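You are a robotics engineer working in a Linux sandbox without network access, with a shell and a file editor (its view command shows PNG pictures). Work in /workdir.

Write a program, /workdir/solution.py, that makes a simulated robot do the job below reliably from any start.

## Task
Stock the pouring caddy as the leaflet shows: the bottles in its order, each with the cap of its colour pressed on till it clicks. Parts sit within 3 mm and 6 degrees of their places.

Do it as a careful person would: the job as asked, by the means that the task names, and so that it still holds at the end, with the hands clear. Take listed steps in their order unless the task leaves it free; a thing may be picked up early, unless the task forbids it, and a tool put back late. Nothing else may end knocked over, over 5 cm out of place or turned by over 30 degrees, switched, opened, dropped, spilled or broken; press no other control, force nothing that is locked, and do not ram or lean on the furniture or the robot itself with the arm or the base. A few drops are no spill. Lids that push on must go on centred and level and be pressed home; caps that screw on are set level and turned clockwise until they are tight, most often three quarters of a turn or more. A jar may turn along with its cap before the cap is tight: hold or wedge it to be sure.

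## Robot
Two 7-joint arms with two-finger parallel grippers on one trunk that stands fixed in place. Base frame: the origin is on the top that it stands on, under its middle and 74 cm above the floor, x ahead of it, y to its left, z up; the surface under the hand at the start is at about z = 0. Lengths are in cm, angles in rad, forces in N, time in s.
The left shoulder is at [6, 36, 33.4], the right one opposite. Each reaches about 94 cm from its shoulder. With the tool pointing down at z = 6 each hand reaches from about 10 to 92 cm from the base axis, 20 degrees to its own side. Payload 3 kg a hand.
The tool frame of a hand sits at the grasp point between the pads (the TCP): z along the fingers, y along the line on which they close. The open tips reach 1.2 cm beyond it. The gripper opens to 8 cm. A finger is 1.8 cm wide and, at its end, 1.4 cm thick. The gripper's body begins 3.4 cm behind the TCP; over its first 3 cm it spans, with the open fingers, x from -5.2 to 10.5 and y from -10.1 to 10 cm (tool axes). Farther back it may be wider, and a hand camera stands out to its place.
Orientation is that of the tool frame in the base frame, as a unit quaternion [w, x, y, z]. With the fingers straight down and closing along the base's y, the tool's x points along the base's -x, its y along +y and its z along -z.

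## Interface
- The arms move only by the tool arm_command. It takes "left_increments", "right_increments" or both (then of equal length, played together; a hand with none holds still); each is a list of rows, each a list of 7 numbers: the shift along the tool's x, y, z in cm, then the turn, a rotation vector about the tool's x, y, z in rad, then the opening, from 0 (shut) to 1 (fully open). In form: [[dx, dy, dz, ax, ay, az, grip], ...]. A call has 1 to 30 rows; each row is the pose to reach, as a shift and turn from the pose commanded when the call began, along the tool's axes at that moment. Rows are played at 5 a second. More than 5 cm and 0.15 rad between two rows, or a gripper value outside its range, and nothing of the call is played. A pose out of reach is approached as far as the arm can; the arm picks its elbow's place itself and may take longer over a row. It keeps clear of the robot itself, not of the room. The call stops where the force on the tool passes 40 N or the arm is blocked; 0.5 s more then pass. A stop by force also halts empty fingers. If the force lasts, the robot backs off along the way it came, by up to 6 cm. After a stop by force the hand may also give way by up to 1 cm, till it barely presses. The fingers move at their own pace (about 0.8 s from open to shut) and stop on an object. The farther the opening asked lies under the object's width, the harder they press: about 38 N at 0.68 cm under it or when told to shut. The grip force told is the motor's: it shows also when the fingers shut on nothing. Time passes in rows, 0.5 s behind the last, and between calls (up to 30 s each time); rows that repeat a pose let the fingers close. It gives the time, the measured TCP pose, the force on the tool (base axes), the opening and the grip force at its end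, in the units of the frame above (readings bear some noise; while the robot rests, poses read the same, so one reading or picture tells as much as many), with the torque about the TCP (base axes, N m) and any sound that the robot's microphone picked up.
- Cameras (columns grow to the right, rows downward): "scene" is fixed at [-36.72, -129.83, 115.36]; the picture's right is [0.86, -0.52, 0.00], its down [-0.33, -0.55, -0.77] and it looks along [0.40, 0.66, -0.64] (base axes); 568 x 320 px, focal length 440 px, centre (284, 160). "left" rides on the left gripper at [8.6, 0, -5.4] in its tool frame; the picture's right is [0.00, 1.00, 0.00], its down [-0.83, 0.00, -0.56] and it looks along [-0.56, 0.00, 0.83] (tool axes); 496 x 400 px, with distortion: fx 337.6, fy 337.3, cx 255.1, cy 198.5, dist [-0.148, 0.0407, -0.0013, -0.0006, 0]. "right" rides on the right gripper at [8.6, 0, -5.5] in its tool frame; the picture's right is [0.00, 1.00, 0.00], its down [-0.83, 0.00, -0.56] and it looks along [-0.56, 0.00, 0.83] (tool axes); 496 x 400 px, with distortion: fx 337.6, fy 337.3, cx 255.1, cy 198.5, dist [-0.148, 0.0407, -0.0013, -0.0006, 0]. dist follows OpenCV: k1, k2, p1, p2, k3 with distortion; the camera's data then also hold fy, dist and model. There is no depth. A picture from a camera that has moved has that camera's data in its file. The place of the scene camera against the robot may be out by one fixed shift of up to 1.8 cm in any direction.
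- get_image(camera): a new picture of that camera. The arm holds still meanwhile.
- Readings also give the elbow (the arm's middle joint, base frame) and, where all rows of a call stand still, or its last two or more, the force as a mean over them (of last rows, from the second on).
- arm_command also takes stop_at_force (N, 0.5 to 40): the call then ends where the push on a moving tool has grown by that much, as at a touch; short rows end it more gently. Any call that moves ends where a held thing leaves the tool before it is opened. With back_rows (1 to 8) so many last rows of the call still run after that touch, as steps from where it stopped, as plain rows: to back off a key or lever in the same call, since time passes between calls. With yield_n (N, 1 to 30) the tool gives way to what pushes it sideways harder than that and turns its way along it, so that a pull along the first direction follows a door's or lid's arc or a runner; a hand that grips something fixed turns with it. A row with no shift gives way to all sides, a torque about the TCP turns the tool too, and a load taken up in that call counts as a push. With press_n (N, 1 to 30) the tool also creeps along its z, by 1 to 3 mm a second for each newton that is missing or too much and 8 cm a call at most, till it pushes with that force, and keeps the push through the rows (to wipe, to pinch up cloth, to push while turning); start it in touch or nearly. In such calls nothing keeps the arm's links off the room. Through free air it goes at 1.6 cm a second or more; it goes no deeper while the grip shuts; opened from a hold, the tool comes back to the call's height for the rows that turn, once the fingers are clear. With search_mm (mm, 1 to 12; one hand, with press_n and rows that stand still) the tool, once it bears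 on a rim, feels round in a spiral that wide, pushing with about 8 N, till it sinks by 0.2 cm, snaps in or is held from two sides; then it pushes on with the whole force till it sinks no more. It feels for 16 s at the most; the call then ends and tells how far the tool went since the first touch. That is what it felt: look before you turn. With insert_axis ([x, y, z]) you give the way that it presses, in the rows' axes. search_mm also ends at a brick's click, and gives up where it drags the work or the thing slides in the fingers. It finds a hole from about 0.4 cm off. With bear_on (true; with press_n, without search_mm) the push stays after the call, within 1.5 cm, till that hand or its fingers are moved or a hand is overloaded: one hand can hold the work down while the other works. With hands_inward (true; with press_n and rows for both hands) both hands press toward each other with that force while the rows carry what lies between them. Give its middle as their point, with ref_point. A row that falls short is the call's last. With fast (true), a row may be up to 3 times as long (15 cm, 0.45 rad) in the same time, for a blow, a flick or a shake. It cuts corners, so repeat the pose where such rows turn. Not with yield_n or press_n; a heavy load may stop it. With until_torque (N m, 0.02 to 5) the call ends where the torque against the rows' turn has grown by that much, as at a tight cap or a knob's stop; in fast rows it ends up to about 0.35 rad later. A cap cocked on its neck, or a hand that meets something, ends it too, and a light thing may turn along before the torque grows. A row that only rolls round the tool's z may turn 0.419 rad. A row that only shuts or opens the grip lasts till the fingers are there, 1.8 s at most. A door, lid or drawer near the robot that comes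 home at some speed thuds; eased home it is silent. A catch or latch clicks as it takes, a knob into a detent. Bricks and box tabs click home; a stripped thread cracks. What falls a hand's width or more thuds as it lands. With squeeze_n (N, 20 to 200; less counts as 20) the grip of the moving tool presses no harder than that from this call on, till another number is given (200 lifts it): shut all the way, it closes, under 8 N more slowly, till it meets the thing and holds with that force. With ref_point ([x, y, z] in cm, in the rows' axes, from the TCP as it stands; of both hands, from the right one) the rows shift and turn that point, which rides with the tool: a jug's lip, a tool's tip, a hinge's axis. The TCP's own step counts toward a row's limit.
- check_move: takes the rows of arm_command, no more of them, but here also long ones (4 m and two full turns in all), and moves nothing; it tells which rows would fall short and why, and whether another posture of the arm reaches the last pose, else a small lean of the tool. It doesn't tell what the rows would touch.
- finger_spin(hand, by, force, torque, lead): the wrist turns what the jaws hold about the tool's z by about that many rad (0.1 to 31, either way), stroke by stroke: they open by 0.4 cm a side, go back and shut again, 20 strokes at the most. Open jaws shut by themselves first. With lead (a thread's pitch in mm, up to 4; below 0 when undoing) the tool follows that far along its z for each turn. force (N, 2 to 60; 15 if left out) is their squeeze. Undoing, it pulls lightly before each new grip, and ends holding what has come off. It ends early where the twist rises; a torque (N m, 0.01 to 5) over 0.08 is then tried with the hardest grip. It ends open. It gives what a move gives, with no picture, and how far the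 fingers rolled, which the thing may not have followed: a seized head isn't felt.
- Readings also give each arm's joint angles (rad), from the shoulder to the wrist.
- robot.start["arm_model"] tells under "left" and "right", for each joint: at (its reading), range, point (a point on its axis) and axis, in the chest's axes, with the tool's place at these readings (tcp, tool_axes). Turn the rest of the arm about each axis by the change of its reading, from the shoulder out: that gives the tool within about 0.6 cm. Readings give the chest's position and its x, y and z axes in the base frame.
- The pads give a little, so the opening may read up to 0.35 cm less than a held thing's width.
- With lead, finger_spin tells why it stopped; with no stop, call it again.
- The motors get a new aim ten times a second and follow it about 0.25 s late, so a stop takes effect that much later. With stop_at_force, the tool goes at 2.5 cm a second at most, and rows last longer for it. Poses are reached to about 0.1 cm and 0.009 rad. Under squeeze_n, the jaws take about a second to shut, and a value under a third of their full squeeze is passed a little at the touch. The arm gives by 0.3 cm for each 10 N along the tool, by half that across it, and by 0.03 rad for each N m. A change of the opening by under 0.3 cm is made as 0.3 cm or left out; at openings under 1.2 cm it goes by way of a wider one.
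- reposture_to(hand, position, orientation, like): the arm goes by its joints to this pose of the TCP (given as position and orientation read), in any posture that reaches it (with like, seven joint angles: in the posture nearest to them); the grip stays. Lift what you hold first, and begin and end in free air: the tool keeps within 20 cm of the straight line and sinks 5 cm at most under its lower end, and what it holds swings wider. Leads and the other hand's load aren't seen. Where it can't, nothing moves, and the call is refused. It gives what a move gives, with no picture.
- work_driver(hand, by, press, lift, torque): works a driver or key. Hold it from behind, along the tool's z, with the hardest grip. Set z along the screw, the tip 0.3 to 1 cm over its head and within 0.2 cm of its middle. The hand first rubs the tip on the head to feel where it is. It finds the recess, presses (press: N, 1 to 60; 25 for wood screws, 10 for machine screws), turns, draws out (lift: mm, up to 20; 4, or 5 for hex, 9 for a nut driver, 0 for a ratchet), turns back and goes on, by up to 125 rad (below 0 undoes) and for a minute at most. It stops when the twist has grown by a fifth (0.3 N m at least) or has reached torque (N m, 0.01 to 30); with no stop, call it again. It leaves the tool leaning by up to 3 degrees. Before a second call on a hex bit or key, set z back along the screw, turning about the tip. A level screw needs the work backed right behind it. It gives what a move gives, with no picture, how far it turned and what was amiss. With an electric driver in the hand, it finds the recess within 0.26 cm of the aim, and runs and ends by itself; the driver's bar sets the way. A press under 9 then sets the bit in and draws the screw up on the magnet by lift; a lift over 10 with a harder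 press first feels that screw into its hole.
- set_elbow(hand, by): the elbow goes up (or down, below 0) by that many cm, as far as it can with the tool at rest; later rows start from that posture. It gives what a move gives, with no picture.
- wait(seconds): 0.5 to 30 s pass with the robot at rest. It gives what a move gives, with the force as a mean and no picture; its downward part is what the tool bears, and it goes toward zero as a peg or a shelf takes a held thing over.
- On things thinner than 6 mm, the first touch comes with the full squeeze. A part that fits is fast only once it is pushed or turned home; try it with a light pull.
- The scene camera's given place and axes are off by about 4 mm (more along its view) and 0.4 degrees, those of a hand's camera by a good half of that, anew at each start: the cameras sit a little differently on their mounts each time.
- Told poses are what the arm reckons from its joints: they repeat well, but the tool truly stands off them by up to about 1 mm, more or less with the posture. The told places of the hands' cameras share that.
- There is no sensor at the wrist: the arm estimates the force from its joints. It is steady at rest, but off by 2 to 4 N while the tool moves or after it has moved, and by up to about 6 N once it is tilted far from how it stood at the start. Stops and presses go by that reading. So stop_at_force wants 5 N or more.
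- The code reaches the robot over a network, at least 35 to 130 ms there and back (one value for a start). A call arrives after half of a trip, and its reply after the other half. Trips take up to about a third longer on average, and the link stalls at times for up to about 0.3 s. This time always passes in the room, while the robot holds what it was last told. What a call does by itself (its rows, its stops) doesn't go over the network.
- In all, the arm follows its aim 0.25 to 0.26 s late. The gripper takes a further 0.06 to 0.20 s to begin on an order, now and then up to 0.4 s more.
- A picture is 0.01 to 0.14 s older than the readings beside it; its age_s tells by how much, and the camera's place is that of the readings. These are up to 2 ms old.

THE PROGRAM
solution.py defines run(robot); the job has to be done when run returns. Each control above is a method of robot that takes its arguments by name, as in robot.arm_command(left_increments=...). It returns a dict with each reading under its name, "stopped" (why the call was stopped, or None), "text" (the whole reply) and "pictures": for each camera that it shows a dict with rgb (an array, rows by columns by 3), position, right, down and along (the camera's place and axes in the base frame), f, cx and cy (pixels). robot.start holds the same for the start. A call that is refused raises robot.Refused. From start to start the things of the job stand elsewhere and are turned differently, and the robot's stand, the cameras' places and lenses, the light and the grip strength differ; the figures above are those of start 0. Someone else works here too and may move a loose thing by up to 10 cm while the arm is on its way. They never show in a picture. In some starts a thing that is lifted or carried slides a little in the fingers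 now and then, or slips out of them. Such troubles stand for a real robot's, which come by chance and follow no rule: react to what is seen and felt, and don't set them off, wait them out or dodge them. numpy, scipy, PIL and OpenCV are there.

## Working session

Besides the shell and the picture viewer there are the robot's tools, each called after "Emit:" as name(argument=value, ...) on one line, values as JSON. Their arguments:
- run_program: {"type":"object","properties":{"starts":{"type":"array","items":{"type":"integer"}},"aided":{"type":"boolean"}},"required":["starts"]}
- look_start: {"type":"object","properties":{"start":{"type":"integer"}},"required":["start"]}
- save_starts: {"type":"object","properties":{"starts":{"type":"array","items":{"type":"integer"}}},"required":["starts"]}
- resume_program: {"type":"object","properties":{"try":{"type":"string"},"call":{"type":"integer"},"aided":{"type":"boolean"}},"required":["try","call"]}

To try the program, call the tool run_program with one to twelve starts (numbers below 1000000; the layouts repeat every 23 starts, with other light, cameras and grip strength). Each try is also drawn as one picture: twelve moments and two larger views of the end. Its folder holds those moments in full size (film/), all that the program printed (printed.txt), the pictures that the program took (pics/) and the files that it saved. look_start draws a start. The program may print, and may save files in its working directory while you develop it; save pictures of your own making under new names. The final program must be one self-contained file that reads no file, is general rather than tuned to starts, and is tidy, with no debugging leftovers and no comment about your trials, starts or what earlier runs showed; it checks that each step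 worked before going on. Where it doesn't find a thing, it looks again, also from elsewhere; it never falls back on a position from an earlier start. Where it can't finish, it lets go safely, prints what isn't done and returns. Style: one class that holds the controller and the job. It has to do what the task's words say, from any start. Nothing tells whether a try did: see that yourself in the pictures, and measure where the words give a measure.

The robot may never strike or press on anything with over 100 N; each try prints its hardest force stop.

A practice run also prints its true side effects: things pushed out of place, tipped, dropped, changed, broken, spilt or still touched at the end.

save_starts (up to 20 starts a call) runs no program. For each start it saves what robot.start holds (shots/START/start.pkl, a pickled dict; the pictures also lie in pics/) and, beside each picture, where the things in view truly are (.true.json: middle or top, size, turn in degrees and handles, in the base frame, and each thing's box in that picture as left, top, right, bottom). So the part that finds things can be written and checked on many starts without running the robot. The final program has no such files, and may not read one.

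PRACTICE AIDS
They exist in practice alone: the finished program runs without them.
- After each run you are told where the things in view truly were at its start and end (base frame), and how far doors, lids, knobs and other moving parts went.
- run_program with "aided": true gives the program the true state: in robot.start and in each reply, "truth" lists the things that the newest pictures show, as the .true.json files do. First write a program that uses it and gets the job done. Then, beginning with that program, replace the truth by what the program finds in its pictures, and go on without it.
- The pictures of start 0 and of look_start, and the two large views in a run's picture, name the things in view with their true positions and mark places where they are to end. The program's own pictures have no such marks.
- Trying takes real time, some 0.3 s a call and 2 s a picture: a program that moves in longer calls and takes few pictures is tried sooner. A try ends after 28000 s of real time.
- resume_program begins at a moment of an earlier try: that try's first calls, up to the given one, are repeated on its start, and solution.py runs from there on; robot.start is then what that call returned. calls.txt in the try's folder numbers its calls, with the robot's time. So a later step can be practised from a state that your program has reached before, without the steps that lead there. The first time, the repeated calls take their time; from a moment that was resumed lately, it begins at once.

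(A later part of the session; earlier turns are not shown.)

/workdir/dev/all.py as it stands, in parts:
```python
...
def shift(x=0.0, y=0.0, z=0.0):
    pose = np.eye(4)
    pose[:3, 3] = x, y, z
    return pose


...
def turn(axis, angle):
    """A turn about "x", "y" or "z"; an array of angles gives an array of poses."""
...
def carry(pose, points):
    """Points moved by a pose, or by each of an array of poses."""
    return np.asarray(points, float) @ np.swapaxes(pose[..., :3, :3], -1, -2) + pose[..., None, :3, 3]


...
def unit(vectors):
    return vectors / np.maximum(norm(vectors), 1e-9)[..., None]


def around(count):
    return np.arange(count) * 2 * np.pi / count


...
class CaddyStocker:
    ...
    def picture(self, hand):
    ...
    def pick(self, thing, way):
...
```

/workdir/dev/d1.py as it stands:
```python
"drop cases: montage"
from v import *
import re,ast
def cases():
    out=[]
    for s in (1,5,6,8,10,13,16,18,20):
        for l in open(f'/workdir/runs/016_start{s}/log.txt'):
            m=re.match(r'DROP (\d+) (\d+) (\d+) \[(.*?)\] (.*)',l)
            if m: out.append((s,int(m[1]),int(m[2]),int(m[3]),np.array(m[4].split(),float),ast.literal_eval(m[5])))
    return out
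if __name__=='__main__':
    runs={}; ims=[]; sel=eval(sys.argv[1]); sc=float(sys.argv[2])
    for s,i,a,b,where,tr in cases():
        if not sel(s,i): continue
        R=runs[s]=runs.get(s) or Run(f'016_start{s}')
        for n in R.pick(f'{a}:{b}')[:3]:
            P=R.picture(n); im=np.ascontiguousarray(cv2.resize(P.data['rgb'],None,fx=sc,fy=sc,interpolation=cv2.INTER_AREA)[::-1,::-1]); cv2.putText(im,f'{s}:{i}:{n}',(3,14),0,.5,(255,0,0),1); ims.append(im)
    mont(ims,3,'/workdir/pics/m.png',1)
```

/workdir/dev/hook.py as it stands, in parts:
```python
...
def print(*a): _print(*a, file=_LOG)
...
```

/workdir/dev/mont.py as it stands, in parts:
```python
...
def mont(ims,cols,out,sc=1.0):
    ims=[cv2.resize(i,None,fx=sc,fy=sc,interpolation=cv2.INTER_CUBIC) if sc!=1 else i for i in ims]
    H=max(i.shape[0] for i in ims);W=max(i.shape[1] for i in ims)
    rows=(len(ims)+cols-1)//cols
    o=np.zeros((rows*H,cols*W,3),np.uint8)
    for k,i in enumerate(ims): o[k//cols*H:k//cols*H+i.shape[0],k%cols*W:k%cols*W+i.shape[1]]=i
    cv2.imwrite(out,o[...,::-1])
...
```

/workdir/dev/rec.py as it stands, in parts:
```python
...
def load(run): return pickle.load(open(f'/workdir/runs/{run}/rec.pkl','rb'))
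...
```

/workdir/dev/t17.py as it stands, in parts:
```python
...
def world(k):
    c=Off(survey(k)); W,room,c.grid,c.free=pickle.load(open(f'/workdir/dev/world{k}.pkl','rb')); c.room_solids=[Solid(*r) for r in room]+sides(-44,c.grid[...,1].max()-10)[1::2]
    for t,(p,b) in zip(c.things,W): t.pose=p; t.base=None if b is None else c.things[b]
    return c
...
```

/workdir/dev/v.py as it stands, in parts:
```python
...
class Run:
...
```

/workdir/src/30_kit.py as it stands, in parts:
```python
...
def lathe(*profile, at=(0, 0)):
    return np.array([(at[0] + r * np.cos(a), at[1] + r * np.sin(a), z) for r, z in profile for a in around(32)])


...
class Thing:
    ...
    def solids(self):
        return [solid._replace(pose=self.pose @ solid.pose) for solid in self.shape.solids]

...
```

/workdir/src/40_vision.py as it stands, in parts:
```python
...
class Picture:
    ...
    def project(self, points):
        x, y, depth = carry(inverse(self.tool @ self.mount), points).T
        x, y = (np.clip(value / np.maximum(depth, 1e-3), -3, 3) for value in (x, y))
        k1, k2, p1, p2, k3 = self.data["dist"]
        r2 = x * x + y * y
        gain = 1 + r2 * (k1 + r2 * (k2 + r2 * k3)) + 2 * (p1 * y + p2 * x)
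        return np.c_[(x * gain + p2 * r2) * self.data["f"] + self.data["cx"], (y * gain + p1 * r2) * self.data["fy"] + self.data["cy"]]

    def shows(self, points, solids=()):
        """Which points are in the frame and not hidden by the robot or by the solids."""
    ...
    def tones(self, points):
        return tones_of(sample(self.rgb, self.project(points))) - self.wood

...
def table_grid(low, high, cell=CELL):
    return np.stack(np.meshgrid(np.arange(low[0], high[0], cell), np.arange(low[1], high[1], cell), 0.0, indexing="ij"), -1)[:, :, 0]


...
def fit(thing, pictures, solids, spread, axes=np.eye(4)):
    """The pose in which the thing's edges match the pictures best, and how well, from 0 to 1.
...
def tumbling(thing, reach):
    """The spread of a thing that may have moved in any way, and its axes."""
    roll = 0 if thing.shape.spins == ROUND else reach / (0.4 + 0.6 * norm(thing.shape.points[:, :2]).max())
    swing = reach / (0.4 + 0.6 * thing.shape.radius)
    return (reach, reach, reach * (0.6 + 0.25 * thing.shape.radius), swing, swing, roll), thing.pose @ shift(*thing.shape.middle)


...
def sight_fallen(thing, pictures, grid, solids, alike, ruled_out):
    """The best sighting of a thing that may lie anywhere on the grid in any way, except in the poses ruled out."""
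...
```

```bash
cd /workdir/dev && cat t40.py v.py | head -120; export OMP_NUM_THREADS=1; python3 -c "
from d1 import *
for s,i,a,b,w,tr in cases():
    if i in (12,17,15) or 6<=i<12: print(s,i,a,b,tr and (tr['centre'],tr['tilt'],tr.get('turn')))
"
```

```text
from d1 import *
import time
runs={}; ims=[]; found={}
sel=eval(sys.argv[1]) if len(sys.argv)>1 else lambda s,i:True
for s,i,a,b,where,tr in cases():
    if not sel(s,i): continue
    R=runs[s]=runs.get(s) or Run(f'016_start{s}'); ns=R.pick(f'{a}:{b}')[:3]; pics=[R.picture(n) for n in ns]; c=R.world(ns[0]); t=c.stock[i]
    for (s2,j),p in found.items():
        if s2==s: c.stock[j].pose=p
    sol=c.solids(t); t0=time.time(); grid=table_grid(where[:2]-24,where[:2]+24)
    b=sight_fallen(t,pics,grid,sol,[x for o in c.things if o is not t and o.pose is not None and o.colour==t.colour for x in o.solids],[]); t.pose=b.pose
    if b.score>t.shape.sure: found[s,i]=b.pose
    e=tr and t.middle-tr['centre']
    print(s,i,t.shape.name,f'{"L" if apart(t.shape,b.pose,laid_down(t.shape,b.pose))<.02 else "A"} {b.score:.2f}',t.middle.round(1),f'tilt {np.degrees(lean(t.pose)):.0f}|',*((e.round(1),tr['tilt']) if tr and norm(e)<8 else ()),f'{time.time()-t0:.0f}s',flush=True)
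    Pn=max(pics,key=lambda P:P.shows(t.probes,sol).mean()); u=Pn.project([t.middle])[0]; W=80; sc=W/max(45,t.shape.radius*12); M=np.array([[-sc,0,W+sc*u[0]],[0,-sc,W+sc*u[1]]])
    im=cv2.warpAffine(Pn.data['rgb'],M,(2*W,2*W),flags=cv2.INTER_CUBIC)
    for q in Pn.project(outline(Pn,t,sol)[0])[::2]: cv2.circle(im,tuple(np.int32(M@[*q,1])),1,(0,255,0),-1)
    cv2.putText(im,f'{s}:{i} {b.score:.2f}',(3,14),0,.5,(255,0,0),1); ims.append(im)
mont(ims,8,sys.argv[2] if len(sys.argv)>2 else '/workdir/pics/m.png',1)
pickle.dump(found,open(f'/tmp/found{len(sys.argv[1])}.pkl','wb'))
"v.py RUN a:b|i,j cols scale [crop=x0,y0,x1,y1] [draw] : montage of a run's pictures -> pics/m.png"
from lib import *
import os
class Run:
    def __init__(s,name):
        s.dir=sorted(glob.glob(f'/workdir/runs/{name}'))[-1]; d=pickle.load(open(s.dir+'/rec.pkl','rb')); s.log,s.first,s.notes,s.states=d['log'],d['first'],dict(d['notes']),d['states']
        s.files=sorted((f for f in glob.glob(s.dir+'/pics/*.png') if not os.path.basename(f).startswith('000')),key=lambda f:int(os.path.basename(f).split('_')[0]))
        s.shots=[i+s.first for i,(n,k,r) in enumerate(s.log) if n=='get_image']; s.files=s.files[-len(s.shots):]
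    def reading(s,n):
        rd={}
        for nm,k,r in s.log[:n-s.first+1]:
            if isinstance(r,dict): rd.update(r)
        return rd
    def world(s,n):
        st=s.notes[n]; c=CaddyStocker(type('R',(),dict(start=s.reading(n))))
        for t,(p,b) in zip(c.things,st['things']): t.pose,t.base=p,None if b is None else c.things[b]
        c.mount,c.wood=st['mount'],st['wood']; c.load=st['load'] and Load(c.things[st['load'][0]],st['load'][1],Grip(*st['load'][2]))
        for h in HANDS: c.opening[h]=float(c.read(h,'finger_gap'))
        return c
    def picture(s,n):
        c=s.world(n); h=s.log[n-s.first][1]['camera']; d=dict(s.log[n-s.first][2]['pictures'][h]); d['rgb']=cv2.imread(s.files[s.shots.index(n)])[...,::-1].copy()
        T=c.tool(h); arms=arm_solids(OTHER[h],c.posture(OTHER[h]))+arm_solids(h,c.posture(h),False)[:12]
        return Picture(d,h,T,c.mount[h],finger_solids(T,c.read(h,'finger_gap'))+TRUNK+arms,c.wood[h])
    def truth(s,n): return s.log[n-s.first][2].get('truth')
    def pick(s,spec):
        if ':' in spec: a,b=map(int,spec.split(':')); return [n for n in s.shots if a<=n<=b]
        return [min(s.shots,key=lambda n:abs(n-int(k))) for k in spec.split(',')]
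if __name__=='__main__':
    R=Run(sys.argv[1]); ims=[]; sc=float(sys.argv[4]); o=dict((a+'=').split('=')[:2] for a in sys.argv[5:])
    for n in R.pick(sys.argv[2]):
        P=R.picture(n); c=R.world(n)
        T=[t for t in c.things if t.pose is not None and t is not c.leaflet]+([c.held()] if c.load and c.load.hand==P.hand else []) if 'draw' in o else []
        im=cv2.resize(P.data['rgb'],None,fx=sc,fy=sc,interpolation=cv2.INTER_CUBIC if sc>1 else cv2.INTER_AREA)
        for t in T:
            if P.shows(t.probes).any():
                pts=outline(P,t,c.solids(t))[0]
                for u in (P.project(pts)+.5)*sc-.5 if len(pts) else []: cv2.circle(im,tuple(np.int32(u*16)),10,(0,255,0),-1,shift=4)
        im=np.ascontiguousarray(im[::-1,::-1])
        if 'crop' in o: x0,y0,x1,y1=(int(int(v)*sc) for v in o['crop'].split(',')); im=im[y0:y1,x0:x1].copy()
        cv2.putText(im,str(n),(3,14),0,.5,(255,0,0),1); ims.append(im)
    mont(ims,int(sys.argv[3]),'/workdir/pics/m.png',1)
1 10 399 408 None
1 17 476 491 None
1 12 568 577 None
6 6 328 338 None
6 17 383 392 ([15.6, 14.0, 1.9], 90, None)
6 15 407 416 ([26.6, 19.9, 4.0], 180, None)
6 12 472 481 ([41.9, -10.4, 2.5], 0, None)
8 9 389 401 None
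10 8 321 334 None
10 17 398 407 ([32.9, 25.8, 4.8], 50, None)
10 15 444 453 ([34.4, 34.5, 0.9], 0, None)
10 12 512 528 ([39.6, 34.7, 5.0], 76, None)
13 10 293 303 None
16 17 310 319 ([32.5, -27.4, 1.9], 90, None)
16 12 389 400 ([33.9, -7.6, 5.6], 0, None)
18 10 369 380 None
18 17 445 458 ([34.1, 3.5, 4.7], 54, None)
18 12 507 516 ([45.0, 17.5, 5.1], 90, None)
```

```bash
cd /workdir/dev && cat > t42.py <<'E'
from d1 import *
import time
runs={}; ims=[]; out={}
for s,i,a,b,where,tr in cases():
    if i not in (12,17): continue
    R=runs[s]=runs.get(s) or Run(f'016_start{s}'); ns=R.pick(f'{a}:{b}')[:3]; pics=[R.picture(n) for n in ns]; c=R.world(ns[0]); t=c.stock[i]
    sol=c.solids(t); grid=table_grid(where[:2]-24,where[:2]+24)
    b=sight_fallen(t,pics,grid,sol,[x for o in c.things if o is not t and o.pose is not None and o.colour==t.colour for x in o.solids],[]); t.pose=b.pose
    out[s,i]=(ns,b.pose)
    for Pn in pics:
        u=Pn.project([t.middle])[0]; W=100; sc=W/55; M=np.array([[-sc,0,W+sc*u[0]],[0,-sc,W+sc*u[1]]])
        im=cv2.warpAffine(Pn.data['rgb'],M,(2*W,2*W),flags=cv2.INTER_CUBIC)
        cv2.putText(im,f'{s}:{i} {b.score:.2f}',(3,14),0,.5,(255,0,0),1); ims.append(im)
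mont(ims,6,'/workdir/pics/m.png',1); pickle.dump(out,open('/tmp/cups.pkl','wb'))
E
export OMP_NUM_THREADS=1 OPENBLAS_NUM_THREADS=1; python3 t42.py
```

```text
(no output)
```

View /workdir/pics/m.png

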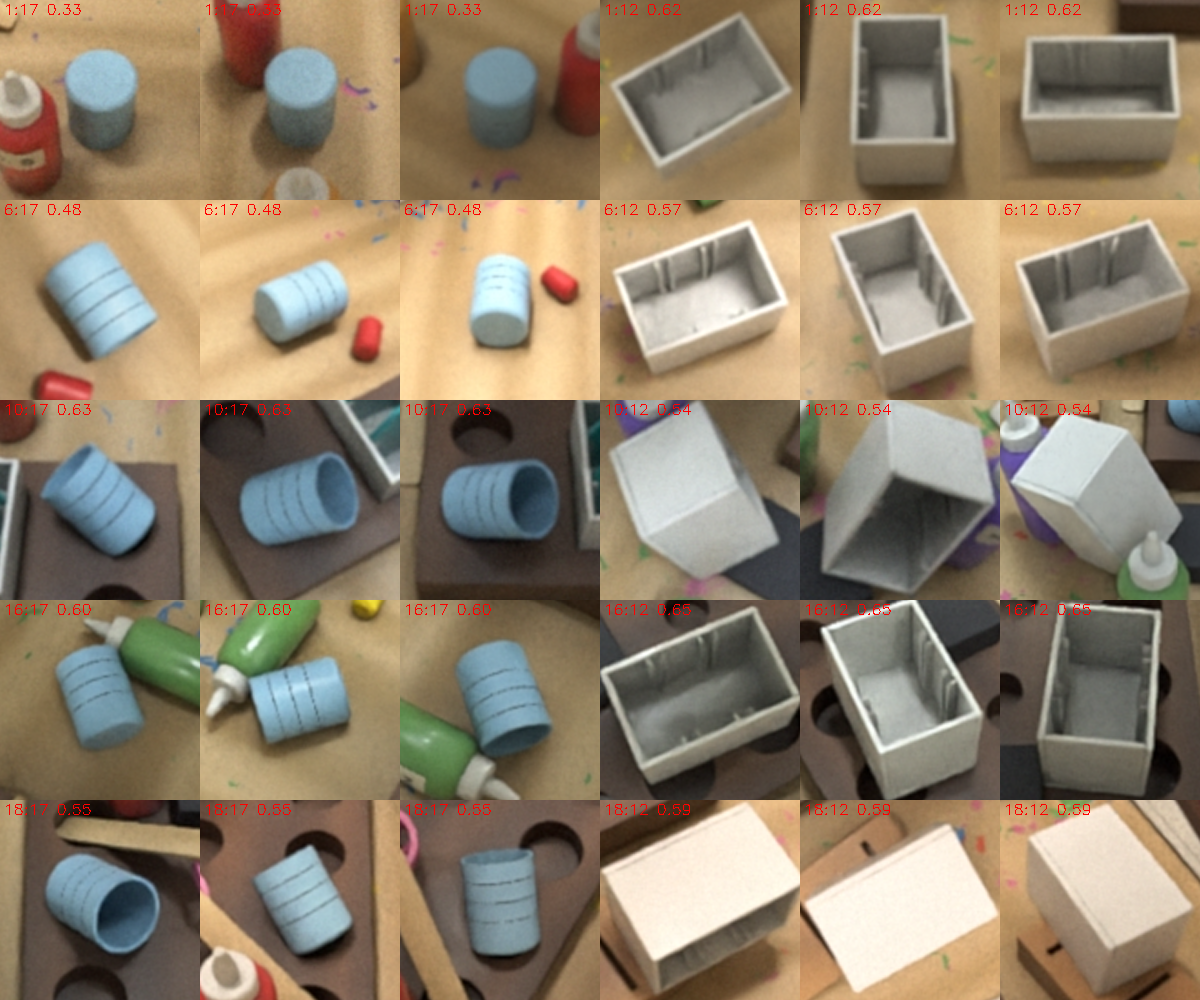

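```bash
cd /workdir/dev && cat > t43.py <<'E'
from d1 import *
out=pickle.load(open('/tmp/cups.pkl','rb')); runs={}
def rect(w,d,z):
    r=lathe((1,0)); r=r/np.abs(r).max(1)[:,None]; return r*(w/2,d/2,0)+(0,0,z)
for (s,i),(ns,pose) in out.items():
    R=runs[s]=runs.get(s) or Run(f'016_start{s}'); pics=[R.picture(n) for n in ns]; c=R.world(ns[0]); t=c.stock[i]; sol=c.solids(t); sh=t.shape
    rim,inner=(rect(4.7,7.5,5),rect(3.4,6.2,5)) if i==12 else (lathe((1.78,4.8)),lathe((1.2,4.8)))
    txt=[]
    for a in around(4 if i==12 else 2):
        p=pose@shift(*sh.middle)@turn('y',a)@shift(*-sh.middle); row=[]
        for P in pics:
            pts=carry(p,np.vstack([rim,inner])); f=unit(P.eye-pts.mean(0))@p[:3,2]; v=P.shows(pts,sol)
            if f>0.25 and v.mean()>.7:
                b=P.tones(pts)[:,2]; r,n=b[:32][v[:32]],b[32:][v[32:]]
                row.append(f'({f:.2f} {v.mean():.1f}) {np.percentile(r,30)-np.median(n):.2f}/{np.median(r)-np.median(n):.2f}/{np.median(r)-np.percentile(n,30):.2f}')
        if row: txt.append(f'   up {p[2,2]:.1f}: '+'  '.join(row))
    print(s,i); print('\n'.join(txt))
E
export OMP_NUM_THREADS=1 OPENBLAS_NUM_THREADS=1; python3 t43.py
```

```text
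1 17
   up 1.0: (0.85 1.0) -0.14/-0.11/-0.09  (0.85 1.0) -0.25/-0.16/-0.15  (0.84 1.0) -0.21/-0.14/-0.11
1 12
   up 1.0: (0.96 1.0) 0.46/0.51/0.61  (0.84 1.0) 0.60/0.62/0.72  (0.84 1.0) 0.64/0.66/0.79
   up -0.0: (0.45 1.0) -0.08/0.01/0.09
6 17
   up -0.0: (0.44 1.0) -0.11/0.17/0.21  (0.66 1.0) -0.12/0.12/0.13
6 12
   up 1.0: (0.95 1.0) 0.52/0.55/0.62  (0.84 1.0) 0.53/0.54/0.60  (0.84 1.0) 0.47/0.59/0.71
   up -0.0: (0.40 1.0) -0.08/0.06/0.16
10 17
   up 0.6: (0.51 1.0) 0.01/0.13/0.26  (0.66 1.0) 0.17/0.28/0.44
10 12
   up 0.2: (0.61 1.0) 0.36/0.42/0.71
   up 0.3: (0.41 1.0) -0.25/-0.02/0.04  (0.29 1.0) -0.21/-0.04/0.05  (0.64 0.8) -0.07/-0.01/0.04
16 17
   up -0.0: (0.31 1.0) -0.08/-0.02/0.04
   up 0.0: (0.31 1.0) 0.06/0.17/0.24
16 12
   up 1.0: (0.96 1.0) 0.71/0.74/0.78  (0.79 1.0) 0.40/0.43/0.56  (0.81 1.0) 0.54/0.57/0.70
18 17
   up 0.6: (0.78 1.0) 0.72/0.75/0.95
18 12
   up 1.0: (0.89 1.0) -0.06/-0.03/-0.02  (0.99 1.0) -0.03/-0.01/-0.01  (0.79 1.0) -0.08/-0.06/-0.02
   up 0.0: (0.32 1.0) -0.11/0.03/0.13
   up -0.0: (0.27 1.0) 0.31/0.36/0.38
```

```bash
cd /workdir/dev && cat > t43.py <<'E'
from d1 import *
out=pickle.load(open('/tmp/cups.pkl','rb')); runs={}
def rect(w,d,z):
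    r=lathe((1,0)); r=r/np.abs(r).max(1)[:,None]; return r*(w/2,d/2,0)+(0,0,z)
for (s,i),(ns,pose) in out.items():
    if i!=17: continue
    R=runs[s]=runs.get(s) or Run(f'016_start{s}'); pics=[R.picture(n) for n in ns]; c=R.world(ns[0]); t=c.stock[i]; sol=c.solids(t); sh=t.shape
    txt=[]
    for a in around(2):
        p=pose@shift(*sh.middle)@turn('y',a)@shift(*-sh.middle); row=[]
        for P in pics:
            t.pose=p; p1=fit(t,[P],sol,*tumbling(t,.15)).pose
            f=unit(P.eye-carry(p,[(0,0,4.8)])[0])@p[:3,2]
            if f>0.25:
              for q in (p,p1):
                B=np.array([P.tones(carry(q,lathe((r,4.8))))[:,2] for r in (.4,.8,1.2,1.4,1.6,1.7,1.8,1.9)])
                print(s,f'{f:.2f}',np.median(B,1).round(2),'p30',np.percentile(B[5:7].max(0),30).round(2),'d',(np.percentile(B[5:7].max(0),30)-np.median(B[2])).round(2),'local',np.median(B[5:7].max(0)-B[2]).round(2),np.percentile(B[5:7].max(0)-B[2],30).round(2),'spread',np.ptp(np.percentile(B[:3],(10,90))).round(2))
E
export OMP_NUM_THREADS=1 OPENBLAS_NUM_THREADS=1; python3 t43.py
```

```text
1 0.85 [ 0.16  0.17  0.17  0.18  0.16  0.11  0.04 -0.05] p30 0.09 d -0.08 local -0.06 -0.07 spread 0.05
1 0.85 [ 0.16  0.17  0.16  0.18  0.16  0.11  0.02 -0.06] p30 0.03 d -0.14 local -0.06 -0.12 spread 0.05
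1 0.85 [ 0.1   0.11  0.11  0.12  0.08  0.03 -0.08 -0.2 ] p30 -0.05 d -0.16 local -0.09 -0.15 spread 0.05
1 0.85 [ 0.11  0.12  0.11  0.11  0.07  0.02 -0.09 -0.22] p30 -0.05 d -0.16 local -0.1 -0.15 spread 0.06
1 0.84 [ 0.08  0.08  0.08  0.07  0.03 -0.01 -0.08 -0.16] p30 -0.07 d -0.15 local -0.08 -0.14 spread 0.04
1 0.84 [ 0.08  0.08  0.08  0.06  0.03 -0.01 -0.07 -0.16] p30 -0.12 d -0.2 local -0.08 -0.19 spread 0.04
6 0.44 [-0.29 -0.28 -0.27 -0.25 -0.18 -0.14 -0.1  -0.07] p30 -0.33 d -0.06 local 0.16 -0.03 spread 0.11
6 0.44 [-0.3  -0.28 -0.28 -0.25 -0.18 -0.13 -0.11 -0.08] p30 -0.37 d -0.09 local 0.17 -0.06 spread 0.1
6 0.66 [-0.28 -0.3  -0.3  -0.29 -0.25 -0.21 -0.18 -0.11] p30 -0.38 d -0.08 local 0.13 -0.05 spread 0.06
6 0.66 [-0.28 -0.3  -0.3  -0.29 -0.25 -0.21 -0.18 -0.12] p30 -0.38 d -0.08 local 0.13 -0.05 spread 0.07
10 0.51 [-0.47 -0.47 -0.48 -0.43 -0.33 -0.37 -0.36 -0.39] p30 -0.4 d 0.07 local 0.11 0.05 spread 0.26
10 0.51 [-0.49 -0.47 -0.5  -0.45 -0.34 -0.35 -0.31 -0.32] p30 -0.33 d 0.16 local 0.23 0.17 spread 0.26
10 0.66 [-0.8  -0.81 -0.83 -0.72 -0.53 -0.56 -0.55 -0.61] p30 -0.58 d 0.25 local 0.31 0.22 spread 0.54
10 0.66 [-0.83 -0.84 -0.85 -0.79 -0.55 -0.52 -0.4  -0.53] p30 -0.42 d 0.43 local 0.49 0.23 spread 0.54
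16 0.31 [-0.4  -0.41 -0.4  -0.41 -0.42 -0.42 -0.42 -0.42] p30 -0.47 d -0.07 local 0.01 -0.01 spread 0.14
16 0.31 [-0.39 -0.38 -0.36 -0.38 -0.39 -0.39 -0.39 -0.4 ] p30 -0.46 d -0.1 local 0.0 -0.04 spread 0.13
16 0.31 [-0.89 -0.94 -0.95 -0.88 -0.89 -0.84 -0.76 -0.62] p30 -0.87 d 0.08 local 0.25 0.06 spread 0.2
16 0.31 [-0.9  -0.95 -0.96 -0.89 -0.86 -0.85 -0.84 -0.77] p30 -0.88 d 0.08 local 0.1 0.01 spread 0.18
18 0.78 [-0.96 -0.96 -0.91 -0.85 -0.46 -0.22 -0.16 -0.4 ] p30 -0.19 d 0.72 local 0.72 0.35 spread 0.75
18 0.78 [-0.95 -0.95 -0.9  -0.83 -0.45 -0.21 -0.17 -0.45] p30 -0.2 d 0.7 local 0.69 0.36 spread 0.75
```

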